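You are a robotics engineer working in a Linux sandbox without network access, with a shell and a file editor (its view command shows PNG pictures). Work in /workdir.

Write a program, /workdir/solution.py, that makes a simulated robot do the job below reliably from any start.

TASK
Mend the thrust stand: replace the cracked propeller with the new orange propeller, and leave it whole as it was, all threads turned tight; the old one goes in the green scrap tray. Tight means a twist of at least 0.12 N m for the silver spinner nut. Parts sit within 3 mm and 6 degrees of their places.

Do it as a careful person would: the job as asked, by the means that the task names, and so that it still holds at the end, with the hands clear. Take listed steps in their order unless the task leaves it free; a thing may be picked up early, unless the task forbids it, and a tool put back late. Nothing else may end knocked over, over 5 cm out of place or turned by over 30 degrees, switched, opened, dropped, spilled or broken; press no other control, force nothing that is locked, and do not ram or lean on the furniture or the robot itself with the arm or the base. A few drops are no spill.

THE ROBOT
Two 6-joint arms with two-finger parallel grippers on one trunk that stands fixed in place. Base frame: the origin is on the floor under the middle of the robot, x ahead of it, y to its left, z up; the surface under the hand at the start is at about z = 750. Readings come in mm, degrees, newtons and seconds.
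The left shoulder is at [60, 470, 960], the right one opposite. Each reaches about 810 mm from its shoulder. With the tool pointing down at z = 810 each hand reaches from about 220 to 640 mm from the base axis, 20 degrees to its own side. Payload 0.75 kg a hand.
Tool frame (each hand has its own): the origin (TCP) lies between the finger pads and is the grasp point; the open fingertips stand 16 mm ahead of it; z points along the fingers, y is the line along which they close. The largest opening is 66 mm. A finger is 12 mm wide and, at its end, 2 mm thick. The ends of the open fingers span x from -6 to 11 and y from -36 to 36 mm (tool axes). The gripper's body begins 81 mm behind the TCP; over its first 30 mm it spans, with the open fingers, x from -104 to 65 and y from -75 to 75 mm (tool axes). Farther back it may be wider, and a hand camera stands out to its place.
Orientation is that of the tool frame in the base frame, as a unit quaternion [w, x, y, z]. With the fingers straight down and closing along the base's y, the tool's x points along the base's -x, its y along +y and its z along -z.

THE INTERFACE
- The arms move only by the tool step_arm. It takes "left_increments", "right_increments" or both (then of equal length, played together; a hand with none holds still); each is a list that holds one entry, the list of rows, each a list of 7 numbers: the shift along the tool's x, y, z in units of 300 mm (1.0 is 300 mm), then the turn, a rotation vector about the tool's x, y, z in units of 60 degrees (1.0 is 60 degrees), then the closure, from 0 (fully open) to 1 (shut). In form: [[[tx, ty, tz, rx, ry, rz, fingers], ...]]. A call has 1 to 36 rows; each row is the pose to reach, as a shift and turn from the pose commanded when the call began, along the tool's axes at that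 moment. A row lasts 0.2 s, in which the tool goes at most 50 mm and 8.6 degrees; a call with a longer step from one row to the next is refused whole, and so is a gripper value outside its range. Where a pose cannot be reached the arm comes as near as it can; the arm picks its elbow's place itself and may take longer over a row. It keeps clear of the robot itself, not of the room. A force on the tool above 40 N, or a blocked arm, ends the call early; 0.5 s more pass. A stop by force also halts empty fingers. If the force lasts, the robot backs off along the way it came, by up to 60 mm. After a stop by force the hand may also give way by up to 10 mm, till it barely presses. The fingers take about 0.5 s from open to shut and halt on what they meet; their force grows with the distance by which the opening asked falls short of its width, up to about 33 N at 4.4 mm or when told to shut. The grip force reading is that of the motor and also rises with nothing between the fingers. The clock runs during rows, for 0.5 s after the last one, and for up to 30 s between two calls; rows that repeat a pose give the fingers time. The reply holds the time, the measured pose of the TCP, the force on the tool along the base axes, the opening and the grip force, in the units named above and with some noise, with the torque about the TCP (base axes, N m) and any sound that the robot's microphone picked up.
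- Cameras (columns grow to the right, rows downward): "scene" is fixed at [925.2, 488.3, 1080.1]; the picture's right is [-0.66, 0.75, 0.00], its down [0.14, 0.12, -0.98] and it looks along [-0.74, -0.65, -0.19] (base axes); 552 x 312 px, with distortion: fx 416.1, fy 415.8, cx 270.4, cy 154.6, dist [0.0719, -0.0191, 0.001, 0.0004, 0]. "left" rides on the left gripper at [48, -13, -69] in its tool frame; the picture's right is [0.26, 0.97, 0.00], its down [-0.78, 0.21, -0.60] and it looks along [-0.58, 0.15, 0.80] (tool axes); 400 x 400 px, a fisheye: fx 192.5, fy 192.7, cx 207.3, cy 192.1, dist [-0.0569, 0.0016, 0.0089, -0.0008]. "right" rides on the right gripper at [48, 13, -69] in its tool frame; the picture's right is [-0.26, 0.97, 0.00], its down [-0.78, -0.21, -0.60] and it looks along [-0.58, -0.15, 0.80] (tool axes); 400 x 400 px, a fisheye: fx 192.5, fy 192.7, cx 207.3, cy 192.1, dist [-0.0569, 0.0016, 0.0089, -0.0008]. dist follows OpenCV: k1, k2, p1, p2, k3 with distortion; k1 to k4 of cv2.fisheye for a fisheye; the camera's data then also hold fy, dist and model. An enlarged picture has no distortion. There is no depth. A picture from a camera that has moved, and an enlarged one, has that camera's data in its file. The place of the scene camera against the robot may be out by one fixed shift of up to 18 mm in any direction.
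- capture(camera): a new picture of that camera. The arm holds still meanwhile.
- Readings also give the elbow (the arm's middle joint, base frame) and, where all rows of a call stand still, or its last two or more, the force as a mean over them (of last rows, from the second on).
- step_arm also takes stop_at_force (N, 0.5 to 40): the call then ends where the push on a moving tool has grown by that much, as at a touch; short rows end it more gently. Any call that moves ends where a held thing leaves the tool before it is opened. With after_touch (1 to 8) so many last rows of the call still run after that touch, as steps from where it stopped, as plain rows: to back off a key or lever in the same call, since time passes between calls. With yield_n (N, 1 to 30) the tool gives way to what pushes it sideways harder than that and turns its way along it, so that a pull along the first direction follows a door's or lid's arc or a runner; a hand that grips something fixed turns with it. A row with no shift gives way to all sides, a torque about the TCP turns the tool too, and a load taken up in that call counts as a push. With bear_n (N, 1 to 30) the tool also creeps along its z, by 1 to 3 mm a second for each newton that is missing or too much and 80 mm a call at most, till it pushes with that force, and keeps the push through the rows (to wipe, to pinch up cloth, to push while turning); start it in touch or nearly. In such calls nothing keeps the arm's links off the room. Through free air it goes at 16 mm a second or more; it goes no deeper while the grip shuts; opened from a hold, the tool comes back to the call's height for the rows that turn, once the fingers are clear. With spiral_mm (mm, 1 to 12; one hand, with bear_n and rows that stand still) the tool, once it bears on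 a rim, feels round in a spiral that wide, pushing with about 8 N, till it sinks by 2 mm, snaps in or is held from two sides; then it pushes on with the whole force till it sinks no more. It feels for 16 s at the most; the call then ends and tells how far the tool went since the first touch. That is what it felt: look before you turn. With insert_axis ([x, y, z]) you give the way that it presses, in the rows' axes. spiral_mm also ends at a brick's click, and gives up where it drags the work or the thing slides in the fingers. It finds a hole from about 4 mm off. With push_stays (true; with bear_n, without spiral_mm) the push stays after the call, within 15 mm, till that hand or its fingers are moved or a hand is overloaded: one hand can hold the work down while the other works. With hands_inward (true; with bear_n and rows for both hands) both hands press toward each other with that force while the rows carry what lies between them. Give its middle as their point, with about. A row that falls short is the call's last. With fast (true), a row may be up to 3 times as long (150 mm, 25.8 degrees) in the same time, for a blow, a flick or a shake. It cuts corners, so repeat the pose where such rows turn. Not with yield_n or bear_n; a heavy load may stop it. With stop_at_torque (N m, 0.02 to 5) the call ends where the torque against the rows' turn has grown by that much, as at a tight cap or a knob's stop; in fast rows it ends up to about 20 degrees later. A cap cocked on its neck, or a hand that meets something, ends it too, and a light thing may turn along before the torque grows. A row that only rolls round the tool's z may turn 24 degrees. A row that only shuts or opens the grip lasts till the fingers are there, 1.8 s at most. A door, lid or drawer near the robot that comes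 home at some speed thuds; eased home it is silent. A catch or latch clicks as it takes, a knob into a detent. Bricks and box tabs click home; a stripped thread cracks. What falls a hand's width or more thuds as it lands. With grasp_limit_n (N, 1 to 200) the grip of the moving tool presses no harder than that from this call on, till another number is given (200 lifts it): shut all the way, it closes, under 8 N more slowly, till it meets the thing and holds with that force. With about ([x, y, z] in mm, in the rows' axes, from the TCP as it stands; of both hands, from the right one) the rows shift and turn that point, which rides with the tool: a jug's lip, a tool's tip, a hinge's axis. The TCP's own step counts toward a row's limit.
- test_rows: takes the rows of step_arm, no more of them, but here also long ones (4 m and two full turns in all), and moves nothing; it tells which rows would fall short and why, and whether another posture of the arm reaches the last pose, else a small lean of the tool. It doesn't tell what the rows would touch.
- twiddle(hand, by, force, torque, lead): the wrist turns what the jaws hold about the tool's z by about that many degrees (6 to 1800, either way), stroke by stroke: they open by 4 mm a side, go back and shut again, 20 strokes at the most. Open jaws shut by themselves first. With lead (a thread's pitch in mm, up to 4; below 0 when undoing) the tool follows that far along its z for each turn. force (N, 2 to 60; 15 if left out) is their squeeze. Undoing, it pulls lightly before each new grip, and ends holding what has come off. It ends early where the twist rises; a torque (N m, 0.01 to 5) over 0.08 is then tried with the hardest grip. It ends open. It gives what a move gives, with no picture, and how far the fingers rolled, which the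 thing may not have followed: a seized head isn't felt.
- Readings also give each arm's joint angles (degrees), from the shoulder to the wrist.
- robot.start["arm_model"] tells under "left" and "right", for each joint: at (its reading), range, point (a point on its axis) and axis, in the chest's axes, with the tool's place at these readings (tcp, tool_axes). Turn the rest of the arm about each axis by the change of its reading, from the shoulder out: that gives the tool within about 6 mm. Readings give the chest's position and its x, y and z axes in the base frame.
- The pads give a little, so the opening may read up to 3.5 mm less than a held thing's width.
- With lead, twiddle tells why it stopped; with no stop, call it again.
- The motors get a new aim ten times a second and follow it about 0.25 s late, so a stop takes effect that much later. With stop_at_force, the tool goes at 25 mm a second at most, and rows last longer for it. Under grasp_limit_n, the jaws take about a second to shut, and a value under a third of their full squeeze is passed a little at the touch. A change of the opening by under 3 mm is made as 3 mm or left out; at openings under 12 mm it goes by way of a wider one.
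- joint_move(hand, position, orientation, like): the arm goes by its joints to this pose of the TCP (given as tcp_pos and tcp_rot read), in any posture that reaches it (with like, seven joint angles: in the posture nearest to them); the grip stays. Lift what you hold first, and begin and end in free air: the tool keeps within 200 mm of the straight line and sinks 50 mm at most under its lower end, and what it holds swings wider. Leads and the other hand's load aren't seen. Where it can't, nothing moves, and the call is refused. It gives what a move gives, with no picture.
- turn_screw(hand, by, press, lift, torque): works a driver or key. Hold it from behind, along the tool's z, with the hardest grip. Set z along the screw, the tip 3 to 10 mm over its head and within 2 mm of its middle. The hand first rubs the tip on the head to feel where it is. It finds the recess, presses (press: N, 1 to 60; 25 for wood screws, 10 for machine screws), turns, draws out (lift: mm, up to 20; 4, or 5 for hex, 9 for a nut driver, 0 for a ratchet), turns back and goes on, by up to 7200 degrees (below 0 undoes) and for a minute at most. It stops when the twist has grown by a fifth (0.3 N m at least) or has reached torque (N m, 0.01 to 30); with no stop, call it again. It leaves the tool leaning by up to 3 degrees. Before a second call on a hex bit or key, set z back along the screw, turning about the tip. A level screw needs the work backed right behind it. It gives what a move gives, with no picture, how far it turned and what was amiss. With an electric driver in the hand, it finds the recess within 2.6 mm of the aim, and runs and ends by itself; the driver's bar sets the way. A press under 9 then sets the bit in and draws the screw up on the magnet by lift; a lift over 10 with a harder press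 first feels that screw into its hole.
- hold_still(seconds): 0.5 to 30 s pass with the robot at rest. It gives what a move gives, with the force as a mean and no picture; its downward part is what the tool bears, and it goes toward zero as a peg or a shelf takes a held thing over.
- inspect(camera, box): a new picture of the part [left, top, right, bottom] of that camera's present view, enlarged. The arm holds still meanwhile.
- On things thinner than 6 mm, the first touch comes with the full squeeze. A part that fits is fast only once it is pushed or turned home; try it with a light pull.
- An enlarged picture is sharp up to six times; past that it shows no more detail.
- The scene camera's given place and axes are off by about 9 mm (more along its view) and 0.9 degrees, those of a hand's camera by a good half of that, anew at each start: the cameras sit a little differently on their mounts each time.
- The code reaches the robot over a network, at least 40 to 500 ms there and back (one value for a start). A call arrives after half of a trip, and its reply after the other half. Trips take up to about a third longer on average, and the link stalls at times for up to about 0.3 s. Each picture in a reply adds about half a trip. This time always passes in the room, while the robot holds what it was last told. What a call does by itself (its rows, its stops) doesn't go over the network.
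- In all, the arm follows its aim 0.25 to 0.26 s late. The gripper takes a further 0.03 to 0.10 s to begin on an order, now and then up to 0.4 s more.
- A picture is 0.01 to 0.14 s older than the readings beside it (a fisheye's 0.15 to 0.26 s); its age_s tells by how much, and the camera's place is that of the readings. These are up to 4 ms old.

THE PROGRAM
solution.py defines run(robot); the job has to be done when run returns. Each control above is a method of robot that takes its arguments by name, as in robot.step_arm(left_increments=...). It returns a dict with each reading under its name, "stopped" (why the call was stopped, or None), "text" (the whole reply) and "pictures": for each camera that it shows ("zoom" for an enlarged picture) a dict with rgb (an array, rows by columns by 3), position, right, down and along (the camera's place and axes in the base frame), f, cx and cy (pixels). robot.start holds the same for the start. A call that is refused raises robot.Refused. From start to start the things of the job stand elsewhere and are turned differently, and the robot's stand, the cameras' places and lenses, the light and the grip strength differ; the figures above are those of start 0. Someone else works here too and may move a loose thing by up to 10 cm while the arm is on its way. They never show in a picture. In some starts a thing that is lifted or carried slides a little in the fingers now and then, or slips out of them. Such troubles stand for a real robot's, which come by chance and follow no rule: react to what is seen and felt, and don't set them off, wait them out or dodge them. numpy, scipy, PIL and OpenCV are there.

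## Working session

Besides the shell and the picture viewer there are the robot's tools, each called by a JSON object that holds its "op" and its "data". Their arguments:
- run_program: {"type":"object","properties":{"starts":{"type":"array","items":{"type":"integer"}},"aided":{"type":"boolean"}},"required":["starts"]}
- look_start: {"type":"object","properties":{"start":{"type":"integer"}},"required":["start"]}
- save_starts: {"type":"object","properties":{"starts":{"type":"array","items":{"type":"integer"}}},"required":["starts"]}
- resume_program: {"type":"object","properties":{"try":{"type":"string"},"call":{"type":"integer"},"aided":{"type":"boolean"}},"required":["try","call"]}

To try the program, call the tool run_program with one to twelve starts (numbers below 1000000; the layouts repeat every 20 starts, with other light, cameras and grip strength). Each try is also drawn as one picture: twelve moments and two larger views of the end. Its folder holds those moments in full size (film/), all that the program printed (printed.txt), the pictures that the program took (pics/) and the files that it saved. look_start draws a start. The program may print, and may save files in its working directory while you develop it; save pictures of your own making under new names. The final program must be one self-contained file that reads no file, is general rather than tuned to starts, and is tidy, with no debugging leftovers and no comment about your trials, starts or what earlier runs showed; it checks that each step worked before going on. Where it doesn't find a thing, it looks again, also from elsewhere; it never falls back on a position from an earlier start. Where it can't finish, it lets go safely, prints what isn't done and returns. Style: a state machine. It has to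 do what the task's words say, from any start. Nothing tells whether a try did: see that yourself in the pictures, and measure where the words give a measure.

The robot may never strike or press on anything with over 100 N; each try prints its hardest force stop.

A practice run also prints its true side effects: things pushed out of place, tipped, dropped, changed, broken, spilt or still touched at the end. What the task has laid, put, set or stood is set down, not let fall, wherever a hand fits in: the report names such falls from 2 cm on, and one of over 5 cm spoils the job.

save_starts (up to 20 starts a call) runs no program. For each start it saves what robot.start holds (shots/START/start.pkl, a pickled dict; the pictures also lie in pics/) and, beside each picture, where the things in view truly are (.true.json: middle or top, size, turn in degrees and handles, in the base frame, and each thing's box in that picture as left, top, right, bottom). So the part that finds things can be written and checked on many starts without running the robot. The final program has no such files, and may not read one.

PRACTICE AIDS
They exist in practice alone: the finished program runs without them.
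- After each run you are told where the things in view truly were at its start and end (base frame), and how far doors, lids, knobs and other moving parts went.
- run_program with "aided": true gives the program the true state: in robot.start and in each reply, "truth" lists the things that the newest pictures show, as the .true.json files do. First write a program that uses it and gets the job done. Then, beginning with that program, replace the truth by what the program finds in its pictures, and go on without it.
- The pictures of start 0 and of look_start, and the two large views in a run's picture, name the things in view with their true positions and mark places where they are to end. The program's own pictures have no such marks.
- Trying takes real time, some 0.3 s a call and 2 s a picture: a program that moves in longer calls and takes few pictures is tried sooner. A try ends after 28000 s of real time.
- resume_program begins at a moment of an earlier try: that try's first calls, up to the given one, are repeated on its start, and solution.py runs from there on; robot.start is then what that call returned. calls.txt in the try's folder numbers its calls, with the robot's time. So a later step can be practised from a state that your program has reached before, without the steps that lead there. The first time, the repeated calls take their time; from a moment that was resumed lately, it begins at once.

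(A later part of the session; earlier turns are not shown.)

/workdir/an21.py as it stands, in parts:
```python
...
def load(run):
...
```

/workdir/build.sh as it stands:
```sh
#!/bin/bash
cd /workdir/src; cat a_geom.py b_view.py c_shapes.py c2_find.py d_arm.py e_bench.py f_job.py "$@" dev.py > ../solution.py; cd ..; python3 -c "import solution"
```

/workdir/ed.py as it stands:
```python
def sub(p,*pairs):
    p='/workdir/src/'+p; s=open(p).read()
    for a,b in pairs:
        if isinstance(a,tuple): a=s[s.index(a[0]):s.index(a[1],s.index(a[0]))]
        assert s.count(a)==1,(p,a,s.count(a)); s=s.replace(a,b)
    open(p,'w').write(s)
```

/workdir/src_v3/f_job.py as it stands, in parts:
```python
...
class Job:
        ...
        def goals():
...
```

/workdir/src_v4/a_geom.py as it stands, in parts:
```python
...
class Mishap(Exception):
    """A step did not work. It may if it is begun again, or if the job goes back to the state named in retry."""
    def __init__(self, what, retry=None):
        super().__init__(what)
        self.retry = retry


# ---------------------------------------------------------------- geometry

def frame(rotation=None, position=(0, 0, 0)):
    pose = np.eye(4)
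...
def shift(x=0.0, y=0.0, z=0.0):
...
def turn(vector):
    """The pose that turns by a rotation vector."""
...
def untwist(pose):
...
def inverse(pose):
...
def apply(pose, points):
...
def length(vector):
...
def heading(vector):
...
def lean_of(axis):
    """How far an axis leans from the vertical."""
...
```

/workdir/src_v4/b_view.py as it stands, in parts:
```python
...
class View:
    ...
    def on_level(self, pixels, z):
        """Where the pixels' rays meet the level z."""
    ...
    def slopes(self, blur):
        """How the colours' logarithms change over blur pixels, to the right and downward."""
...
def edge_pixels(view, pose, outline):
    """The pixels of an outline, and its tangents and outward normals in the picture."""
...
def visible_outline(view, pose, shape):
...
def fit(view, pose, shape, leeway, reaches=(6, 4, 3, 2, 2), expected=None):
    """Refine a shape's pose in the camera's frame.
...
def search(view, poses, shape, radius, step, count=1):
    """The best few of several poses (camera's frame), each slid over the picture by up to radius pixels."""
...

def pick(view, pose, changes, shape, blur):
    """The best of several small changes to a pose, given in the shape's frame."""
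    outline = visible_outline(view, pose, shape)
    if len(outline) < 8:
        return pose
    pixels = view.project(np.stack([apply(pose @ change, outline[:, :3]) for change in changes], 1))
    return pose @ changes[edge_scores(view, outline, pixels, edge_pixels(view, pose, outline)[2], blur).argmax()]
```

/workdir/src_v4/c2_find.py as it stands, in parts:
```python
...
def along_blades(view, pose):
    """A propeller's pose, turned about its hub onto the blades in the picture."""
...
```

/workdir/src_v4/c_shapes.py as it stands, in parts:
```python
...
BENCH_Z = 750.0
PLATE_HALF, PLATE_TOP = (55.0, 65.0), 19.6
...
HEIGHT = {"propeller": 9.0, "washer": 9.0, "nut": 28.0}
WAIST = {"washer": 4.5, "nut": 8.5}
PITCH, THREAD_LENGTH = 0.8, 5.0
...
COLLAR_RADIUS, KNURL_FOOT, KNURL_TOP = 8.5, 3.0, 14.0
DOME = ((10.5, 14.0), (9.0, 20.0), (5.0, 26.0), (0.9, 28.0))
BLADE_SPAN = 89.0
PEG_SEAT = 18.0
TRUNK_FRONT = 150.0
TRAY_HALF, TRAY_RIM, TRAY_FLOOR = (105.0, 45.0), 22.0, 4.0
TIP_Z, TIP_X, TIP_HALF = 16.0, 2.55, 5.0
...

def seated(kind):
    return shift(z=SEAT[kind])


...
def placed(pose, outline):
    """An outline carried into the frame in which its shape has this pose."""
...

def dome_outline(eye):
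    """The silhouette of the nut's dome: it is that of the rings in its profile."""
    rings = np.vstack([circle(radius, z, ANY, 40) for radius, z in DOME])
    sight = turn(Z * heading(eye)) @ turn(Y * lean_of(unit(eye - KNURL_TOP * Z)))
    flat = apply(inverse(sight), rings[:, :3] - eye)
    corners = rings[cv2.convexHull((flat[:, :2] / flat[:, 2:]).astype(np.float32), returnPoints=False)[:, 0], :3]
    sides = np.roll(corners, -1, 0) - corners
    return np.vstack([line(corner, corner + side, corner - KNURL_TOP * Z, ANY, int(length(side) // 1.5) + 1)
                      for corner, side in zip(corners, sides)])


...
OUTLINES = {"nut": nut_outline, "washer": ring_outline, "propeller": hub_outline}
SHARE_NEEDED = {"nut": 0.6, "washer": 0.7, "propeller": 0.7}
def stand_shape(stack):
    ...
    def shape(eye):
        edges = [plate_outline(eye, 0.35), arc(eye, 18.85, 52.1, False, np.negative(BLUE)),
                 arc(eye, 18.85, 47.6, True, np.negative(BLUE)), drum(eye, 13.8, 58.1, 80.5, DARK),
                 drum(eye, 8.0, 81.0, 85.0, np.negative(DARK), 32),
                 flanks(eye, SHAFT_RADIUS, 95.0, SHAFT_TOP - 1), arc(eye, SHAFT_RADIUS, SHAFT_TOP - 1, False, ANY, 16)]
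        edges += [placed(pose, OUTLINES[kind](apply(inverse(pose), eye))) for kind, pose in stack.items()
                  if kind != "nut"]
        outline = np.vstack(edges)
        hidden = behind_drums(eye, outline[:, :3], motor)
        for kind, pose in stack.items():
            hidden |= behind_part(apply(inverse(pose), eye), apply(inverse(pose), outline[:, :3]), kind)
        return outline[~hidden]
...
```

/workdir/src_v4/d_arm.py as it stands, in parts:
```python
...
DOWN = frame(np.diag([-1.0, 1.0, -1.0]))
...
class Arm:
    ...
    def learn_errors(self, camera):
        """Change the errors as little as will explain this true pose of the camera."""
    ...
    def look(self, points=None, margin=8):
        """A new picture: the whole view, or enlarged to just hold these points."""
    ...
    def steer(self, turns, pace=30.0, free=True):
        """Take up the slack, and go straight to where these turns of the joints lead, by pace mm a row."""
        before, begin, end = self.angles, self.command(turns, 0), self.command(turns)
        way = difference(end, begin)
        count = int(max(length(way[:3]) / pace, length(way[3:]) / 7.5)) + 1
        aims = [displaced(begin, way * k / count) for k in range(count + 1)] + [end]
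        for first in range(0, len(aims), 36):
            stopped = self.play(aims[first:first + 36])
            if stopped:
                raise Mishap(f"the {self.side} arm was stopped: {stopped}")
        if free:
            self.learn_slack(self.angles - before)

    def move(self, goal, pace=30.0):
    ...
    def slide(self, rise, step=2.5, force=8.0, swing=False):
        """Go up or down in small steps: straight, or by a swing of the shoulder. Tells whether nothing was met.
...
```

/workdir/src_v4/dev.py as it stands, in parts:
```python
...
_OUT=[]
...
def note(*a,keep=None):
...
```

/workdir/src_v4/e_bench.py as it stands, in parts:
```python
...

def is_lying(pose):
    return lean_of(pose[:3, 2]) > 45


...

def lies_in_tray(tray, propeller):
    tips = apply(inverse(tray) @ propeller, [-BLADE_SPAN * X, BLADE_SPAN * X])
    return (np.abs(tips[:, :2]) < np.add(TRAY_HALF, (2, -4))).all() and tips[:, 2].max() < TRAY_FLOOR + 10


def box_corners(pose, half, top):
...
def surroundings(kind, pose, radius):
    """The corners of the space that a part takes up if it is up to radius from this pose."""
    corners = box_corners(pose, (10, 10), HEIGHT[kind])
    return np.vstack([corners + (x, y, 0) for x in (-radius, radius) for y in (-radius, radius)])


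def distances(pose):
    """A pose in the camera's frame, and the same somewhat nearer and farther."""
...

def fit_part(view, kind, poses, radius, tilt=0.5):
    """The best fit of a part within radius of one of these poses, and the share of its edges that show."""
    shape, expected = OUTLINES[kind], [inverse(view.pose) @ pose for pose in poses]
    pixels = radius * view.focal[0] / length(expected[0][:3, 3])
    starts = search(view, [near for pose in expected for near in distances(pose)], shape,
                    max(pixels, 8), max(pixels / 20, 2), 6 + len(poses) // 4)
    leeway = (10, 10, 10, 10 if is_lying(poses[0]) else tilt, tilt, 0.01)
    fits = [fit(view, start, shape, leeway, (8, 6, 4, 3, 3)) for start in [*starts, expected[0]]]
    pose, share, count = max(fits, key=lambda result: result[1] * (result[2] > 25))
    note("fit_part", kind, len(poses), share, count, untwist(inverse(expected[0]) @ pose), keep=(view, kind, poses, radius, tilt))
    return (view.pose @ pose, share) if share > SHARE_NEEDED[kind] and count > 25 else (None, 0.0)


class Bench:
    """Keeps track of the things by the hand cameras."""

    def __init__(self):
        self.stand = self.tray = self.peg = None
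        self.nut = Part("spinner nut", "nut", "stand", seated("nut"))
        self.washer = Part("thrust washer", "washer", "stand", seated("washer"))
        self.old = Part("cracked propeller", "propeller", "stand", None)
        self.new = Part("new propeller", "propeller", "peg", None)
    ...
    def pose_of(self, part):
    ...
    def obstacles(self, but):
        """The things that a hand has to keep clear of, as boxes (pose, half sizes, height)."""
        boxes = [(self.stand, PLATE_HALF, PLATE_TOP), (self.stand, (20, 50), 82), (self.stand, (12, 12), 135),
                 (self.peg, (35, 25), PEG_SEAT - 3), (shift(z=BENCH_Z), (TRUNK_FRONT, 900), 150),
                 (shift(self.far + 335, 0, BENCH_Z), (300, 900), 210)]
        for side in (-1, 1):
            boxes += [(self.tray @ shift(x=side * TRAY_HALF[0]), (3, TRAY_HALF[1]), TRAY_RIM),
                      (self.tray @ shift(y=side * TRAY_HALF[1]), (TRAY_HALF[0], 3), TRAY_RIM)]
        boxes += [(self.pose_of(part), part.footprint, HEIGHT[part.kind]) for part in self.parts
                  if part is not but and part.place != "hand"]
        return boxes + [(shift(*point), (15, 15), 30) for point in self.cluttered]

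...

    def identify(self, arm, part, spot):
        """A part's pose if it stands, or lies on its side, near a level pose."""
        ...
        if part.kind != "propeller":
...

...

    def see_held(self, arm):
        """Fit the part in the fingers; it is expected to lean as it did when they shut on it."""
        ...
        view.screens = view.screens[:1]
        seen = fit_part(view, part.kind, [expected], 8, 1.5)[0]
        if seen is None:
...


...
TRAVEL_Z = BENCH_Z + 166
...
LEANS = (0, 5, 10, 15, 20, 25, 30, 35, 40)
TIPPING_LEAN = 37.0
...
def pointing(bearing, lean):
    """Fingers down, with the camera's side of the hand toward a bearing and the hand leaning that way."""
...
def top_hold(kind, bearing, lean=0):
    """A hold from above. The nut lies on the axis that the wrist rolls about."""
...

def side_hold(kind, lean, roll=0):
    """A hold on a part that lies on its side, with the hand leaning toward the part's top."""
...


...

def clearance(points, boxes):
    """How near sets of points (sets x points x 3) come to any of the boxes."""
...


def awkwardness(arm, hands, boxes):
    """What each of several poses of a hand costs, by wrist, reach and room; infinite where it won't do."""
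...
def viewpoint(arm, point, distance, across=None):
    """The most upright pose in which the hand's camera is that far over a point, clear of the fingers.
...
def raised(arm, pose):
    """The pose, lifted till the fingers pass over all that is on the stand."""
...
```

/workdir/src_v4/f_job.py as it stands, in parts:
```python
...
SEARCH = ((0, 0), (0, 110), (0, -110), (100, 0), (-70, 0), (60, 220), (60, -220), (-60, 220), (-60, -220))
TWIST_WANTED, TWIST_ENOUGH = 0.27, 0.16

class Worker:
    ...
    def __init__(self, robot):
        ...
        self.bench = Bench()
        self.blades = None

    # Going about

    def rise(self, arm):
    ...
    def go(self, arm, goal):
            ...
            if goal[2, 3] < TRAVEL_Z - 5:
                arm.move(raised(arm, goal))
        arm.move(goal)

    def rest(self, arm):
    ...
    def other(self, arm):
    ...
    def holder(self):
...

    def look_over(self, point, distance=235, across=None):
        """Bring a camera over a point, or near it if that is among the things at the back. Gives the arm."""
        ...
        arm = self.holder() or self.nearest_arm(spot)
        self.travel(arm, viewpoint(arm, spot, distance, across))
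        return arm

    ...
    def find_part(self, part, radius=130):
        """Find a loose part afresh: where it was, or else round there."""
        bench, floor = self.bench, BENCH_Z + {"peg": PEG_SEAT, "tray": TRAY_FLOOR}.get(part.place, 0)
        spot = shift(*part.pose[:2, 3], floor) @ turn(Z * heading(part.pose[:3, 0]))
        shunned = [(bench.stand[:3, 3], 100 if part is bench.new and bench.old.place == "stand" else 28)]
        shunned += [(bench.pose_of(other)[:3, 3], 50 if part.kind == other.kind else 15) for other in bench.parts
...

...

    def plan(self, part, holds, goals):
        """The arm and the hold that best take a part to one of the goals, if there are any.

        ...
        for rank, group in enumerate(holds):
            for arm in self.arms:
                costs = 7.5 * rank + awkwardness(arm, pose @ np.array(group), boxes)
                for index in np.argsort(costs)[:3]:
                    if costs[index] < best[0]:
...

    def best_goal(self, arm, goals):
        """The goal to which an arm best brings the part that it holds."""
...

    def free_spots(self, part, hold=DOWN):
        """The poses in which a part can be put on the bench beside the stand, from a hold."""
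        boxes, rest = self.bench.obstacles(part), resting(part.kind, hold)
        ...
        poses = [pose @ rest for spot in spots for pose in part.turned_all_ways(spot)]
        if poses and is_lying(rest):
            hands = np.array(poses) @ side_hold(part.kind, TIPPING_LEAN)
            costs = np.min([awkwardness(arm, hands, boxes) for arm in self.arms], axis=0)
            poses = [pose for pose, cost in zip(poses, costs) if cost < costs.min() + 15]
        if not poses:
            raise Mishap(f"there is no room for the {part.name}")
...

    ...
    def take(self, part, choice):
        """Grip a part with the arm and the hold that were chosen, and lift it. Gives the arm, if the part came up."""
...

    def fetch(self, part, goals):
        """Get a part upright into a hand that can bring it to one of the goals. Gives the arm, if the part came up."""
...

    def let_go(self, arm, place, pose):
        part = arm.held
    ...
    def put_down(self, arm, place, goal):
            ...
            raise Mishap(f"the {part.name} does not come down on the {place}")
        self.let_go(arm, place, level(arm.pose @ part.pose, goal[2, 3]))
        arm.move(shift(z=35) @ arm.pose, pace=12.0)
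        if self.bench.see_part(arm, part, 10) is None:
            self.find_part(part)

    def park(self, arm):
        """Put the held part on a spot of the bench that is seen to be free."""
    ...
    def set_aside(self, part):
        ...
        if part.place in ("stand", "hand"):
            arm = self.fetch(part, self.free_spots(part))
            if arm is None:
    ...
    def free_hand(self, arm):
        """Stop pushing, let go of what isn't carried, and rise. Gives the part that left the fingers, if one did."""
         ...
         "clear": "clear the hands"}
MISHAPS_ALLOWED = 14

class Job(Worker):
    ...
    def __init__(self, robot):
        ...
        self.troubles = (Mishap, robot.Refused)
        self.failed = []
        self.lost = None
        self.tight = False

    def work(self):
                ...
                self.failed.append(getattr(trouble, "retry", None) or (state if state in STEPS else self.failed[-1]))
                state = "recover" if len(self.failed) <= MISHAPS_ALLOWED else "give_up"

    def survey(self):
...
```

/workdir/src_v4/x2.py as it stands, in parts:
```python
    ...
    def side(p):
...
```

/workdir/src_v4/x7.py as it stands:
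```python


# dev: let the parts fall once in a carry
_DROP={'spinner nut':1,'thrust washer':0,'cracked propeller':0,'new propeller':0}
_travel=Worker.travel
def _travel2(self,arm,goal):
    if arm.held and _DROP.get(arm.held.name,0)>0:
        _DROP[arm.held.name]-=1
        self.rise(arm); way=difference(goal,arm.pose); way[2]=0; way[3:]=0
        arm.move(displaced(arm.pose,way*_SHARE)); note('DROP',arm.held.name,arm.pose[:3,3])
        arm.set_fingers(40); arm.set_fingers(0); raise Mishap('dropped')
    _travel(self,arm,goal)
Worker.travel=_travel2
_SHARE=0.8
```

```bash
cd /workdir && cat ed.py && cat > tmp/e1.py <<'EOF'
import sys; sys.path.insert(0,'/workdir')
from ed import sub
sub('a_geom.py',('''        self.retry = retry
''','''        self.retry = retry


class Collision(Mishap):
    """An arm was stopped by something in its way."""
'''))
sub('d_arm.py',('raise Mishap(f"the {self.side} arm was stopped: {stopped}")','raise Collision(f"the {self.side} arm met something in its way")'))
sub('b_view.py',('''def pick(view, pose, changes''','''def scanner(view, radius):
    """Gives scan(pose, shape), which slides a shape over the picture by up to radius pixels.

    It tells how well the shape lies at best along edges that run its own way, however faint, and that slide.
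    """
    right, down = view.slopes(2)
    across = [length(right * np.cos(angle) + down * np.sin(angle)) for angle in np.radians(range(0, 180, 15))]
    clear = [np.maximum(across[k] - 1.5 * across[k - 6], 0).astype(np.float32) for k in range(12)]
    maps = [np.pad(cv2.dilate(strength / (strength + 0.03), np.ones((3, 3))), radius) for strength in clear]

    def scan(pose, shape):
        outline = visible_outline(view, pose, shape)
        if len(outline) < 25:
            return 0.0, np.zeros(2)
        pixels, _, normals = edge_pixels(view, pose, outline)
        marks = np.round(np.c_[pixels, heading(normals.T) / 15]).astype(int)
        marks = marks[np.unique(pixels // 4, axis=0, return_index=True)[1]]
        scores = sum(maps[k % 12][y:y + 2 * radius + 1:2, x:x + 2 * radius + 1:2] for x, y, k in marks) / len(marks)
        return scores.max(), 2 * np.array(np.unravel_index(scores.argmax(), scores.shape)[::-1]) - radius
    return scan


def pick(view, pose, changes'''))
sub('c_shapes.py',('WAIST = {"washer": 4.5, "nut": 8.5}','WAIST = {"propeller": 4.5, "washer": 4.5, "nut": 8.5}'),
('PEG_SEAT = 18.0','PEG_HALF, PEG_SEAT = (35.0, 25.0), 18.0'),
('''

def seated(kind):''','''PROFILES = {"propeller": ((9, 0), (9, 9)), "washer": ((11, 0), (11, 9)),
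            "nut": ((COLLAR_RADIUS, 0), (11.5, KNURL_FOOT), (11.5, KNURL_TOP), *DOME)}
RESTING_TILTS = {"propeller": (0,), "washer": (0, 90), "nut": (0, 44, 90, 109)}


def tilted(kind, tilt):
    """The pose of a part that touches the level z = 0, its waist over the origin and its top tilted toward x."""
    pose = turn(Y * tilt) @ shift(z=-WAIST[kind])
    return shift(z=-apply(pose, [(radius, 0, z) for radius, z in PROFILES[kind]])[:, 2].min()) @ pose


def seated(kind):'''),
('''def dome_outline(eye):''','''def placed_shape(pose, kind):
    """The shape of a part that has this pose."""
    to_part = inverse(pose)
    return lambda eye: placed(pose, OUTLINES[kind](apply(to_part, eye)))


def dome_outline(eye):'''),
('''        edges += [placed(pose, OUTLINES[kind](apply(inverse(pose), eye))) for kind, pose in stack.items()
                  if kind != "nut"]
''','''        edges += [placed_shape(pose, kind)(eye) for kind, pose in stack.items() if kind != "nut"]
'''))
sub('e_bench.py',(('def is_lying(pose):','def lies_in_tray'),'''def tilt_of(pose):
    return lean_of(pose[:3, 2])


def level(pose, z):
    """The upright pose at this height that has the same place and heading."""
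    return shift(pose[0, 3], pose[1, 3], z) @ turn(Z * heading(pose[:3, 0]))


def spot_of(kind, pose):
    """The level pose on which a part rests."""
    return pose @ inverse(tilted(kind, tilt_of(pose)))


'''),
('''    corners = box_corners(pose, (10, 10), HEIGHT[kind])''','''    corners = box_corners(pose, (10, 10), HEIGHT[kind])'''),
(('def fit_part(view','class Bench:'),'''def fit_part(view, kind, pose, radius, tilt=0.5):
    """The best fit of a part within radius of a pose, if enough of its edges show."""
    shape, expected = OUTLINES[kind], inverse(view.pose) @ pose
    pixels = radius * view.focal[0] / length(expected[:3, 3])
    starts = search(view, distances(expected), shape, max(pixels, 8), max(pixels / 20, 2), 6)
    fits = [fit(view, start, shape, (10, 10, 10, tilt, tilt, 0.01), (8, 6, 4, 3, 3)) for start in [*starts, expected]]
    pose, share, count = max(fits, key=lambda result: result[1] * (result[2] > 25))
    note("fit_part", kind, share, count, untwist(inverse(expected) @ pose))
    return view.pose @ pose if share > SHARE_NEEDED[kind] and count > 25 else None


def fit_resting(view, kind, spots, radius, tilts, yaws):
    """The best fit of a part that rests within radius of one of these level poses, at one of the tilts and yaws."""
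    to_view, fits = inverse(view.pose), []
    scan = scanner(view, int(radius * view.focal[0] / length(spots[0][:3, 3] - view.pose[:3, 3])))
    for tilt in tilts:
        shape = placed_shape(tilted(kind, tilt), kind)
        poses = [spot @ shift(z=z) @ turn(Z * yaw) for spot in spots for z in (-7, 0, 7)
                 for yaw in (yaws if tilt else (0,))]
        scans = [scan(to_view @ pose, shape) for pose in poses]
        for index in np.argsort([-score for score, _ in scans])[:5]:
            middle = apply(poses[index], Z * 10)
            slid = view.on_level(view.pixels(middle) + scans[index][1], middle[2])[0] - middle
            pose, share, count = fit(view, to_view @ shift(*slid) @ poses[index], shape,
                                     (10, 10, 1.5, 0.1, 0.1, 10 if tilt else 0.01), (6, 4, 3, 3, 2))
            fits.append((share * (count > 25), view.pose @ pose, tilt))
    share, spot, tilt = max(fits, key=lambda result: result[0])
    note("fit_resting", kind, share, tilt, untwist(spot), keep=(view, kind, spots, radius, tilts))
    return level(spot, spot[2, 3]) @ tilted(kind, tilt) if share > 0.69 else None


'''),
('(self.peg, (35, 25), PEG_SEAT - 3)','(self.peg, PEG_HALF, PEG_BASE)'),
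(('    def identify(self','    def see_held'),'''    def floor_under(self, point):
        """The height at which a loose part rests at a point."""
        for pose, half, top in ((self.stand, PLATE_HALF, PLATE_TOP), (self.tray, TRAY_HALF, TRAY_FLOOR),
                                (self.peg, PEG_HALF, PEG_BASE)):
            if pose is not None and (np.abs(apply(inverse(pose), point)[:2]) < half).all():
                return BENCH_Z + top
        return BENCH_Z

    def identify(self, arm, part, spot):
        """A part's pose, if it rests in any way near a level pose."""
        view = arm.look(surroundings(part.kind, spot, 22), 2)
        if part.kind == "propeller":
            seen = fit_part(view, part.kind, spot, 20)
            floors = [spot[2, 3], BENCH_Z, BENCH_Z + PEG_SEAT]
        else:
            floors = {self.floor_under(point) for point in box_corners(spot, (12, 12), 0)}
            seen = fit_resting(view, part.kind, [level(spot, floor) for floor in floors], 22,
                               RESTING_TILTS[part.kind], range(0, 360, 12))
            floors = seen is not None and [self.floor_under(spot_of(part.kind, seen)[:3, 3])]
        if seen is None:
            return None
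        eye, found = view.pose[:3, 3], spot_of(part.kind, seen)[:3, 3]
        floor = next((floor for floor in floors if abs(floor - found[2]) < 14), None)
        if floor is None:
            return None
        seen = shift(*(found - eye) * (floor - found[2]) / (found[2] - eye[2])) @ seen
        return level(along_blades(arm.look(), seen), floor) if part.kind == "propeller" else seen

    def see_part(self, arm, part, radius):
        """Fit a part that is near its known place. Off the stand, a small miss in height corrects the arm."""
        pose, kind = self.pose_of(part), part.kind
        view, tilt, spot = arm.look(surroundings(kind, pose, radius), 2), tilt_of(pose), spot_of(kind, pose)
        if tilt > 1:
            seen = fit_resting(view, kind, [spot], radius, [tilt], range(-24, 25, 8))
        else:
            seen = fit_part(view, kind, pose, radius)
        if seen is None:
            return None
        if kind == "propeller":
            seen = along_blades(arm.look(), seen)
        if part.place != "stand":
            found = seen @ inverse(tilted(kind, tilt))
            z = spot[2, 3] if abs(found[2, 3] - spot[2, 3]) < 9 else found[2, 3]
            arm.learn_errors(shift(z=z - found[2, 3]) @ view.pose)
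            part.pose = level(found, z) @ tilted(kind, tilt)
        return seen

'''),
('seen = fit_part(view, part.kind, [expected], 8, 1.5)[0]','seen = fit_part(view, part.kind, expected, 8, 1.5)'),
(('def side_hold(','def clearance'),'''def side_hold(kind, lean, roll):
    """A hold on a tilted part's waist, with the hand that many degrees off the part's axis."""
    return shift(z=WAIST[kind]) @ pointing(180, lean) @ turn(Z * roll) @ shift(-TIP_X, 0, 3.5 - TIP_Z)


def resting(kind, hold):
    """How a part is put down from a hold: upright, or as near upright as the hand can lean, or on its side."""
    lean = lean_of(-hold[:3, 2])
    if lean < 45:
        return np.eye(4)
    return tilted(kind, lean - TIPPING_LEAN if lean < 85 else 90) @ turn(Z * -heading(hold[:3, 2]))


'''))
sub('c_shapes.py',('PEG_HALF, PEG_SEAT = (35.0, 25.0), 18.0','PEG_HALF, PEG_BASE, PEG_SEAT = (35.0, 25.0), 15.0, 18.0'))
EOF
python3 tmp/e1.py; grep -n "PEG_\|peg" src/*.py | grep -v "^src/x" | cut -c1-170; grep -h "peg" runs/024_start8/printed.txt | head -3; python3 - <<'EOF'
import json,glob
for f in glob.glob('/workdir/shots/0/pics/*scene.true.json'):
    for t in json.load(open(f)) if isinstance(json.load(open(f)),list) else json.load(open(f)).get('things',[]):
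        if 'peg' in t['name']: print(t)
EOF
```

```text
def sub(p,*pairs):
    p='/workdir/src/'+p; s=open(p).read()
    for a,b in pairs:
        if isinstance(a,tuple): a=s[s.index(a[0]):s.index(a[1],s.index(a[0]))]
        assert s.count(a)==1,(p,a,s.count(a)); s=s.replace(a,b)
    open(p,'w').write(s)
src/c_shapes.py:18:PEG_HALF, PEG_BASE, PEG_SEAT = (35.0, 25.0), 15.0, 18.0
src/dev.py:10:_SHORT={'new orange propeller':'new','blue thrust washer':'washer','silver spinner nut':'nut','cracked propeller':'old','thrust stand':'stand','propeller pe
src/e_bench.py:9:    """A part, its place (stand, peg, bench, tray or hand) and its pose.
src/e_bench.py:92:        self.stand = self.tray = self.peg = None
src/e_bench.py:96:        self.new = Part("new propeller", "propeller", "peg", None)
src/e_bench.py:107:                 (self.peg, PEG_HALF, PEG_BASE), (shift(z=BENCH_Z), (TRUNK_FRONT, 900), 150),
src/e_bench.py:155:                                (self.peg, PEG_HALF, PEG_BASE)):
src/e_bench.py:165:            floors = [spot[2, 3], BENCH_Z, BENCH_Z + PEG_SEAT]
src/f_job.py:107:        bench, floor = self.bench, BENCH_Z + {"peg": PEG_SEAT, "tray": TRAY_FLOOR}.get(part.place, 0)
src/f_job.py:120:        if part.place == "peg":
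src/f_job.py:121:            bench.peg = level(seen, BENCH_Z)
{'name': 'propeller peg', 'centre': [374.0, 177.0, 763.0], 'size': [50.0, 70.0, 27.0], 'yaw': -117.0, 'tilt': 0, 'foot_top_z': [750.0, 777.0], 'box': [336, 260, 391, 287]}
```

```bash
cd /workdir && cat > tmp/e2.py <<'EOF'
import sys; sys.path.insert(0,'/workdir')
from ed import sub
sub('c_shapes.py',('PEG_HALF, PEG_BASE, PEG_SEAT = (35.0, 25.0), 15.0, 18.0','PEG_HALF, PEG_SEAT = (35.0, 25.0), 18.0'))
sub('e_bench.py',('(self.peg, PEG_HALF, PEG_BASE), (shift','(self.peg, PEG_HALF, PEG_SEAT - 3), (shift'),
('''TRAY_FLOOR),
                                (self.peg, PEG_HALF, PEG_BASE)):
            if pose is not None and (np.abs''','''TRAY_FLOOR)):
            if (np.abs'''),
(('    def identify(self','    def see_part'),'''    def identify(self, arm, part, spot):
        """A part's pose, if it rests in any way near a level pose."""
        view, kind = arm.look(surroundings(part.kind, spot, 22), 2), part.kind
        if kind == "propeller":
            seen = fit_part(view, kind, spot, 20)
        else:
            floors = sorted({self.floor_under(point) for point in box_corners(spot, (12, 12), 0)})
            seen = fit_resting(view, kind, [level(spot, floor) for floor in floors], 22, RESTING_TILTS[kind],
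                               range(0, 360, 12))
        if seen is None:
            return None
        eye, found = view.pose[:3, 3], spot_of(kind, seen)[:3, 3]
        floor = BENCH_Z + PEG_SEAT if part.place == "peg" else self.floor_under(found)
        if abs(floor - found[2]) > (25 if kind == "propeller" else 14):
            return None
        seen = shift(*(found - eye) * (floor - found[2]) / (found[2] - eye[2])) @ seen
        return level(along_blades(arm.look(), seen), floor) if kind == "propeller" else seen

'''))
sub('f_job.py',
('''        self.blades = None

    # Going''','''        self.blades = None
        self.viewing_distance = VIEWING_DISTANCES[0]

    # Going'''),
('TWIST_WANTED, TWIST_ENOUGH','VIEWING_DISTANCES = (235, 195, 275)\nTWIST_WANTED, TWIST_ENOUGH'),
('''                arm.move(raised(arm, goal))
        arm.move(goal)
''','''                arm.move(raised(arm, goal))
        arm.move(goal, pace=15.0 if goal[2, 3] < TRAVEL_Z - 5 else 30.0)
'''),
('def look_over(self, point, distance=235, across=None):','def look_over(self, point, distance=None, across=None):'),
('viewpoint(arm, spot, distance, across))\n        return arm','viewpoint(arm, spot, distance or self.viewing_distance, across))\n        return arm'),
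('''        spot = shift(*part.pose[:2, 3], floor) @ turn(Z * heading(part.pose[:3, 0]))
''','''        spot = level(spot_of(part.kind, part.pose), floor)
'''),
(('    def plan(self','    def best_goal'),'''    def plan(self, part, holds, goals=None):
        """The arm and the hold that best take a part to one of the goals, or else to a free spot, if there are any.

        holds is a list of groups of holds; those that come later in it are less welcome.
        """
        pose, boxes, best = self.bench.pose_of(part), self.bench.obstacles(part), (np.inf, None)
        for rank, group in enumerate(holds):
            for arm in self.arms:
                costs = 7.5 * rank + awkwardness(arm, pose @ np.array(group), boxes)
                for index in np.argsort(costs)[:3]:
                    if costs[index] < best[0]:
                        ends = np.array(goals or self.free_spots(part, group[index])) @ group[index]
                        cost = costs[index] + awkwardness(arm, ends, boxes).min()
                        best = min(best, (cost, (arm, group[index])), key=lambda choice: choice[0])
        note("PLAN", part.name, best[0], best[1] and (best[1][0].side, round(lean_of(-best[1][1][:3, 2])), round(heading(best[1][1][:3, 0]))))
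        return best[1]

'''),
('''    def free_spots(self, part, hold=DOWN):
        """The poses in which a part can be put on the bench beside the stand, from a hold."""''',
'''    def free_spots(self, part, hold):
        """The poses in which a part can be put on the bench beside the stand, from a hold.

        A part that can't be set upright from that hold is laid so that a hand can take it well for that.
        """'''),
('''        if poses and is_lying(rest):
            hands = np.array(poses) @ side_hold(part.kind, TIPPING_LEAN)
            costs = np.min([awkwardness(arm, hands, boxes) for arm in self.arms], axis=0)
            poses = [pose for pose, cost in zip(poses, costs) if cost < costs.min() + 15]
''','''        if poses and tilt_of(rest) > 50:
            hands = np.array([pose @ inverse(rest) for pose in poses]) @ tilted(part.kind, 90)
            hands = hands @ side_hold(part.kind, 90 - TIPPING_LEAN, 0)
            costs = np.min([awkwardness(arm, hands, boxes) for arm in self.arms], axis=0)
            poses = [pose for pose, cost in zip(poses, costs) if cost <= costs.min() + 15]
'''),
(('    def fetch(self','    def let_go'),'''    def fetch(self, part, goals=None):
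        """Get a part upright into a hand that can bring it to one of the goals. Gives the arm, if the part came up."""
        if part.place == "hand":
            return self.holder()
        if part.place != "stand":
            self.find_part(part)
            self.stand_up(part)
        holds = [[top_hold(part.kind, bearing, lean) for bearing in part.yaws] for lean in LEANS]
        choice = self.plan(part, holds, goals)
        if choice is None and part.place == "bench":
            self.park(self.take(part, self.plan(part, holds)))
            choice = self.plan(part, holds, goals)
        return self.take(part, choice)

    def stand_up(self, part):
        """Take a part that lies tilted with the hand leaning one way, and put it down with the hand leaning the other.

        That has to be done more than once if the hand can't lean far enough.
        """
        for _ in range(5):
            tilt = tilt_of(part.pose)
            if tilt < 1:
                return
            holds = [[side_hold(part.kind, tilt - lean, roll) for roll in (0, 180)]
                     for lean in np.linspace(TIPPING_LEAN, -TIPPING_LEAN, 9)]
            self.park(self.take(part, self.plan(part, holds)))
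        raise Mishap(f"the {part.name} does not come to stand")

'''),
('''        self.let_go(arm, place, level(arm.pose @ part.pose, goal[2, 3]))
        arm.move(shift(z=35) @ arm.pose, pace=12.0)
        if self.bench.see_part(arm, part, 10) is None:
''','''        self.let_go(arm, place, level(arm.pose @ part.pose, spot_of(part.kind, level_goal := goal)[2, 3]))
        arm.move(shift(z=35) @ arm.pose, pace=12.0)
        if tilt_of(goal) > 1 or self.bench.see_part(arm, part, 10) is None:
'''.replace('spot_of(part.kind, level_goal := goal)[2, 3]','self.bench.floor_under(goal[:3, 3])')),
('arm = self.fetch(part, self.free_spots(part))','arm = self.fetch(part)'),
('MISHAPS_ALLOWED = 14','MISHAPS_ALLOWED, COLLISIONS_ALLOWED = 14, 2'),
('''        self.failed = []
''','''        self.failed = []
        self.collisions = 0
'''),
('''                state = "recover" if len(self.failed) <= MISHAPS_ALLOWED else "give_up"
''','''                self.collisions += isinstance(trouble, Collision)
                hopeless = len(self.failed) > MISHAPS_ALLOWED or self.collisions > COLLISIONS_ALLOWED
                state = "give_up" if hopeless else "recover"
'''),
('''        for arm in self.arms:
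            self.lost = self.free_hand(arm) or self.lost
''','''        self.viewing_distance = VIEWING_DISTANCES[len(self.failed) % len(VIEWING_DISTANCES)]
        for arm in self.arms:
            self.lost = self.free_hand(arm) or self.lost
'''))
EOF
python3 tmp/e2.py; grep -n "is_lying\|lying(\|free_spots\|level(" src/[a-f]*.py | cut -c1-160; ./build.sh x7.py
cat > an33.py <<'EOF'
from an30 import out,Pool
from tools import *
POS=[0,1,2,3,6,7,8,11,13,15,17,58,61]
def job(i):
    o=out[i]; S._OUT.clear(); fit_resting(o['view'],'nut',[o['spot']]+([o['spot']@shift(z=19.6)] if i not in POS else []),22,RESTING_TILTS['nut'],range(0,360,12)); l=S._OUT[-1].split(); return float(l[2]),l[3]
import time;t=time.time();R=Pool(2).map(job,range(len(out)));print(time.time()-t)
print([R[i] for i in POS],sorted([(R[i],i) for i in range(len(out)) if i not in POS])[::-1][:6])
EOF
python3 an33.py
```

```text
src/b_view.py:45:    def on_level(self, pixels, z):
src/e_bench.py:27:def level(pose, z):
src/e_bench.py:79:            slid = view.on_level(view.pixels(middle) + scans[index][1], middle[2])[0] - middle
src/e_bench.py:85:    return level(spot, spot[2, 3]) @ tilted(kind, tilt) if share > 0.69 else None
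src/e_bench.py:137:            stand = level(seen @ shift(z=SHAFT_TOP), BENCH_Z)
src/e_bench.py:166:            seen = fit_resting(view, kind, [level(spot, floor) for floor in floors], 22, RESTING_TILTS[kind],
src/e_bench.py:175:        return level(along_blades(arm.look(), seen), floor) if kind == "propeller" else seen
src/e_bench.py:193:            part.pose = level(found, z) @ tilted(kind, tilt)
src/f_job.py:110:        spot = level(spot_of(part.kind, part.pose), floor)
src/f_job.py:123:            bench.peg = level(seen, BENCH_Z)
src/f_job.py:151:        return level(self.blades, SEAT[part.kind] + THREAD_LENGTH * (part.kind == "nut"))
src/f_job.py:166:                        ends = np.array(goals or self.free_spots(part, group[index])) @ group[index]
src/f_job.py:179:    def free_spots(self, part, hold):
src/f_job.py:271:        self.let_go(arm, place, level(arm.pose @ part.pose, self.bench.floor_under(goal[:3, 3])))
src/f_job.py:282:            goal = self.best_goal(arm, self.free_spots(part, inverse(part.pose)))
src/f_job.py:357:            part.pose = level(seen, max(seen[2, 3], seat[2, 3]))
src/f_job.py:494:            return None if plate is None else (plate, level(inverse(plate) @ blades, SEAT["propeller"]))
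105.03054213523865
[(0.84, '0'), (0.84, '0'), (0.95, '0'), (0.88, '0'), (0.89, '90'), (0.74, '90'), (0.88, '90'), (0.78, '109'), (0.78, '109'), (0.78, '109'), (0.89, '109'), (0.9, '44'), (0.81, '44')] [((0.6, '90'), 72), ((0.6, '90'), 5), ((0.59, '90'), 55), ((0.58, '90'), 77), ((0.57, '90'), 83), ((0.56, '90'), 79)]
```

{"op": "run_program", "data": {"starts": [1,4,8], "aided": true}}

```text
start 1: the program ran to its end; ended at 4198 s after 2647 calls; force stops 0; side effects: none; picture: runs/025_start1/film.png
truly, at the start (base frame, mm): new orange propeller middle [290.0, 220.0, 772.0], turned -30.0 degrees; blue thrust washer middle [325.0, 30.0, 848.0], turned -90.0 degrees; silver spinner nut middle [325.0, 30.0, 867.0], turned -90.0 degrees; cracked propeller middle [325.0, 30.0, 839.0], turned -90.0 degrees; green scrap tray top [402.0, -195.0, 754.0], turned -103.0 degrees; red propeller nut middle [586.0, -179.0, 947.0], turned -90.0 degrees; green scrap tray middle [402.0, -195.0, 761.0], turned -103.0 degrees; motor bell middle [586.0, -179.0, 925.0], turned to 0.0 degrees (shut 0.0, open 360.0); thrust stand middle [325.0, 30.0, 806.0], turned -90.0 degrees; propeller peg middle [290.0, 220.0, 763.0], turned -120.0 degrees; roll stick middle [295.0, 402.0, 816.0], turned to -0.0 degrees (shut -25.0, open 25.0); long-nose pliers middle [595.0, -205.0, 759.0], turned -85.0 degrees; pliers handle middle [612.0, -189.0, 759.0], turned to -0.0 degrees (shut 0.0, open 35.0); blue spudger middle [652.0, -143.0, 757.0], turned -106.0 degrees; transmitter power button middle [295.0, 450.0, 792.0], slid to -0.0 (shut 0.0, open 2.0); radio transmitter middle [317.0, 450.0, 771.0], turned -90.0 degrees
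truly, at the end (base frame, mm): new orange propeller middle [290.0, 220.0, 772.0], turned -30.0 degrees; blue thrust washer middle [325.0, 30.0, 848.0], turned -90.0 degrees; silver spinner nut middle [542.0, -134.0, 760.0], turned -30.0 degrees; cracked propeller middle [325.0, 30.0, 839.0], turned -90.0 degrees; green scrap tray top [402.0, -195.0, 754.0], turned -103.0 degrees; roll stick middle [295.0, 402.0, 816.0], turned to -0.0 degrees (shut -25.0, open 25.0); transmitter power button middle [295.0, 450.0, 792.0], slid to -0.0 (shut 0.0, open 2.0); throttle stick middle [283.0, 498.0, 813.0], turned to -25.0 degrees (shut -25.0, open 25.0); radio transmitter middle [317.0, 450.0, 771.0], turned -90.0 degrees; arming switch middle [350.0, 519.0, 806.0], turned to -25.0 degrees (shut -25.0, open 25.0); propeller peg middle [290.0, 220.0, 763.0], turned -120.0 degrees; tare button middle [482.0, 475.0, 772.0], slid to -0.0 (shut 0.0, open 2.0); green scrap tray middle [402.0, -195.0, 761.0], turned -103.0 degrees; red propeller nut middle [586.0, -520.0, 947.0], turned -90.0 degrees; motor bell middle [586.0, -520.0, 925.0], turned to 0.0 degrees (shut 0.0, open 360.0); scale power button middle [482.0, 565.0, 772.0], slid to -0.0 (shut 0.0, open 2.0)
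truly, parts that move: motor bell turns from 0 (shut) to 360 (open) degrees: 0 at the start, 0 to 0 on the way, 0 at the end; roll stick turns from -25 (shut) to 25 (open) degrees: -0 at the start, -0 to -0 on the way, -0 at the end; pliers handle turns from 0 (shut) to 35 (open) degrees: -0 at the start, -0 to -0 on the way, -0 at the end; transmitter power button slides from 0 (shut) to 2 (open) mm: -0 at the start, -0 to -0 on the way, -0 at the end; throttle stick turns from -25 (shut) to 25 (open) degrees: -25 at the start, -25 to -25 on the way, -25 at the end; arming switch turns from -25 (shut) to 25 (open) degrees: -25 at the start, -25 to -25 on the way, -25 at the end; motor bell turns from 0 (shut) to 360 (open) degrees: 0 at the start, 0 to 0 on the way, 0 at the end; motor bell turns from 0 (shut) to 360 (open) degrees: 0 at the start, 0 to 0 on the way, 0 at the end
park_nut: dropped
park_nut: the spinner nut is not to be seen
park_nut: the spinner nut is not to be seen
park_nut: the spinner nut is not to be seen
park_nut: the spinner nut is not to be seen
park_nut: the spinner nut is not to be seen
park_nut: the spinner nut is not to be seen
park_nut: the spinner nut is not to be seen
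park_nut: the spinner nut is not to be seen
park_nut: the spinner nut is not to be seen
park_nut: the spinner nut is not to be seen
park_nut: the spinner nut is not to be seen
park_nut: the spinner nut is not to be seen
park_nut: the spinner nut is not to be seen
park_nut: the spinner nut is not to be seen
Not done: take the nut off; take the washer off; lay the cracked propeller in the tray; fit the new propeller; fit the washer; fit the nut; turn the nut tight; check the finished work

start 4: the program ran to its end; ended at 1143 s after 813 calls; force stops 0; side effects: none; picture: runs/025_start4/film.png
truly, at the start (base frame, mm): new orange propeller middle [322.0, 193.0, 772.0], turned 8.0 degrees; blue thrust washer middle [425.0, 30.0, 848.0], turned -90.0 degrees; silver spinner nut middle [425.0, 30.0, 867.0], turned -90.0 degrees; cracked propeller middle [425.0, 30.0, 839.0], turned -90.0 degrees; green scrap tray top [509.0, -139.0, 754.0], turned -90.0 degrees; thrust stand middle [425.0, 30.0, 806.0], turned -90.0 degrees; green scrap tray middle [509.0, -139.0, 761.0], turned -90.0 degrees; propeller peg middle [322.0, 193.0, 763.0], turned -82.0 degrees; roll stick middle [395.0, 402.0, 816.0], turned to -0.0 degrees (shut -25.0, open 25.0); red propeller nut middle [686.0, -180.0, 947.0], turned -90.0 degrees; motor bell middle [686.0, -180.0, 925.0], turned to 0.0 degrees (shut 0.0, open 360.0); transmitter power button middle [395.0, 450.0, 792.0], slid to -0.0 (shut 0.0, open 2.0); radio transmitter middle [418.0, 450.0, 771.0], turned -90.0 degrees; throttle stick middle [383.0, 498.0, 813.0], turned to -25.0 degrees (shut -25.0, open 25.0); long-nose pliers middle [695.0, -205.0, 759.0], turned -85.0 degrees; pliers handle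 middle [712.0, -189.0, 759.0], turned to -0.0 degrees (shut 0.0, open 35.0)
truly, at the end (base frame, mm): new orange propeller middle [425.0, 30.0, 839.0], turned -89.0 degrees; silver spinner nut middle [622.0, 85.0, 764.0], turned 101.0 degrees; cracked propeller middle [511.0, -136.0, 758.0], turned 180.0 degrees; green scrap tray top [509.0, -139.0, 754.0], turned -90.0 degrees; roll stick middle [395.0, 402.0, 816.0], turned to -0.0 degrees (shut -25.0, open 25.0); transmitter power button middle [395.0, 450.0, 792.0], slid to -0.0 (shut 0.0, open 2.0); radio transmitter middle [418.0, 450.0, 771.0], turned -90.0 degrees; propeller peg middle [320.0, 194.0, 763.0], turned -82.0 degrees; green scrap tray middle [509.0, -139.0, 761.0], turned -90.0 degrees; red propeller nut middle [686.0, -520.0, 947.0], turned -90.0 degrees; motor bell middle [686.0, -520.0, 925.0], turned to 0.0 degrees (shut 0.0, open 360.0); thrust stand middle [425.0, 30.0, 806.0], turned -90.0 degrees; spare radio receiver middle [670.0, -494.0, 763.0], turned -63.0 degrees; red propeller nut middle [686.0, -180.0, 947.0], turned -90.0 degrees; motor bell middle [686.0, -180.0, 925.0], turned to 0.0 degrees (shut 0.0, open 360.0)
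truly, parts that move: roll stick turns from -25 (shut) to 25 (open) degrees: -0 at the start, -0 to -0 on the way, -0 at the end; motor bell turns from 0 (shut) to 360 (open) degrees: 0 at the start, 0 to 0 on the way, 0 at the end; transmitter power button slides from 0 (shut) to 2 (open) mm: -0 at the start, -0 to -0 on the way, -0 at the end; throttle stick turns from -25 (shut) to 25 (open) degrees: -25 at the start, -25 to -25 on the way, -25 at the end; pliers handle turns from 0 (shut) to 35 (open) degrees: -0 at the start, -0 to -0 on the way, -0 at the end; motor bell turns from 0 (shut) to 360 (open) degrees: 0 at the start, 0 to 0 on the way, 0 at the end; motor bell turns from 0 (shut) to 360 (open) degrees: 0 at the start, 0 to 0 on the way, 0 at the end; scale pan slides from -1 (shut) to 4 (open) mm: 0.1 at the start, 0.1 to 0.1 on the way, 0.1 at the end
park_nut: dropped
park_washer: dropped
fit_washer: no hand can move the thrust washer
fit_washer: no hand can move the thrust washer
fit_washer: no hand can move the thrust washer
fit_washer: no hand can move the thrust washer
fit_washer: no hand can move the thrust washer
fit_washer: the thrust washer is not where it was
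fit_washer: no hand can move the thrust washer
fit_washer: no hand can move the thrust washer
fit_washer: no hand can move the thrust washer
fit_washer: no hand can move the thrust washer
fit_washer: no hand can move the thrust washer
fit_washer: no hand can move the thrust washer
fit_washer: no hand can move the thrust washer
Not done: fit the washer; fit the nut; turn the nut tight; check the finished work

start 8: the program ran to its end; ended at 1183 s after 698 calls; force stops 0; side effects: none; picture: runs/025_start8/film.png
truly, at the start (base frame, mm): new orange propeller middle [414.0, 138.0, 772.0], turned -10.0 degrees; blue thrust washer middle [325.0, -20.0, 848.0], turned -90.0 degrees; silver spinner nut middle [325.0, -20.0, 867.0], turned -90.0 degrees; cracked propeller middle [325.0, -20.0, 839.0], turned -90.0 degrees; green scrap tray top [384.0, -242.0, 754.0], turned -106.0 degrees; red propeller nut middle [586.0, -230.0, 947.0], turned -90.0 degrees; motor bell middle [586.0, -230.0, 925.0], turned to 0.0 degrees (shut 0.0, open 360.0); green scrap tray middle [384.0, -242.0, 761.0], turned -106.0 degrees; thrust stand middle [325.0, -20.0, 806.0], turned -90.0 degrees; propeller peg middle [414.0, 138.0, 763.0], turned -100.0 degrees; long-nose pliers middle [595.0, -255.0, 759.0], turned -85.0 degrees; roll stick middle [295.0, 352.0, 816.0], turned to -0.0 degrees (shut -25.0, open 25.0); pliers handle middle [612.0, -239.0, 759.0], turned to -0.0 degrees (shut 0.0, open 35.0); blue spudger middle [652.0, -193.0, 757.0], turned -106.0 degrees; transmitter power button middle [295.0, 400.0, 792.0], slid to -0.0 (shut 0.0, open 2.0); black battery lead middle [665.0, -383.0, 783.0]
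truly, at the end (base frame, mm): new orange propeller middle [325.0, -20.0, 839.0], turned -89.0 degrees; blue thrust washer middle [325.0, -20.0, 848.0], turned 101.0 degrees; silver spinner nut middle [325.0, -20.0, 867.0], turned 142.0 degrees; cracked propeller middle [386.0, -242.0, 758.0], turned 165.0 degrees; green scrap tray top [384.0, -242.0, 754.0], turned -106.0 degrees; roll stick middle [295.0, 352.0, 816.0], turned to -0.0 degrees (shut -25.0, open 25.0); throttle stick middle [283.0, 448.0, 813.0], turned to -25.0 degrees (shut -25.0, open 25.0); transmitter power button middle [295.0, 400.0, 792.0], slid to -0.0 (shut 0.0, open 2.0); arming switch middle [350.0, 468.0, 806.0], turned to -25.0 degrees (shut -25.0, open 25.0); radio transmitter middle [318.0, 400.0, 771.0], turned -90.0 degrees; green scrap tray middle [384.0, -242.0, 761.0], turned -106.0 degrees; red propeller nut middle [586.0, -230.0, 947.0], turned -90.0 degrees; motor bell middle [586.0, -230.0, 925.0], turned to 0.0 degrees (shut 0.0, open 360.0); propeller peg middle [414.0, 138.0, 763.0], turned -100.0 degrees; red propeller nut middle [586.0, -570.0, 947.0], turned -90.0 degrees; motor bell middle [586.0, -570.0, 925.0], turned to 0.0 degrees (shut 0.0, open 360.0)
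truly, parts that move: motor bell turns from 0 (shut) to 360 (open) degrees: 0 at the start, 0 to 0 on the way, 0 at the end; roll stick turns from -25 (shut) to 25 (open) degrees: -0 at the start, -0 to -0 on the way, -0 at the end; pliers handle turns from 0 (shut) to 35 (open) degrees: -0 at the start, -0 to -0 on the way, -0 at the end; transmitter power button slides from 0 (shut) to 2 (open) mm: -0 at the start, -0 to -0 on the way, -0 at the end; motor bell turns from 0 (shut) to 360 (open) degrees: 0 at the start, 0 to 0 on the way, 0 at the end; motor bell turns from 0 (shut) to 360 (open) degrees: 0 at the start, 0 to 0 on the way, 0 at the end; throttle stick turns from -25 (shut) to 25 (open) degrees: -25 at the start, -25 to -25 on the way, -25 at the end; arming switch turns from -25 (shut) to 25 (open) degrees: -25 at the start, -25 to -25 on the way, -25 at the end
park_nut: dropped
park_washer: dropped
fit_nut: the spinner nut is not where it was
fit_nut: the spinner nut is not where it was
fit_nut: the spinner nut is not where it was
fit_nut: the spinner nut is not where it was
fit_nut: the spinner nut is not where it was
fit_nut: the spinner nut is not where it was
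fit_nut: the spinner nut is not where it was
```

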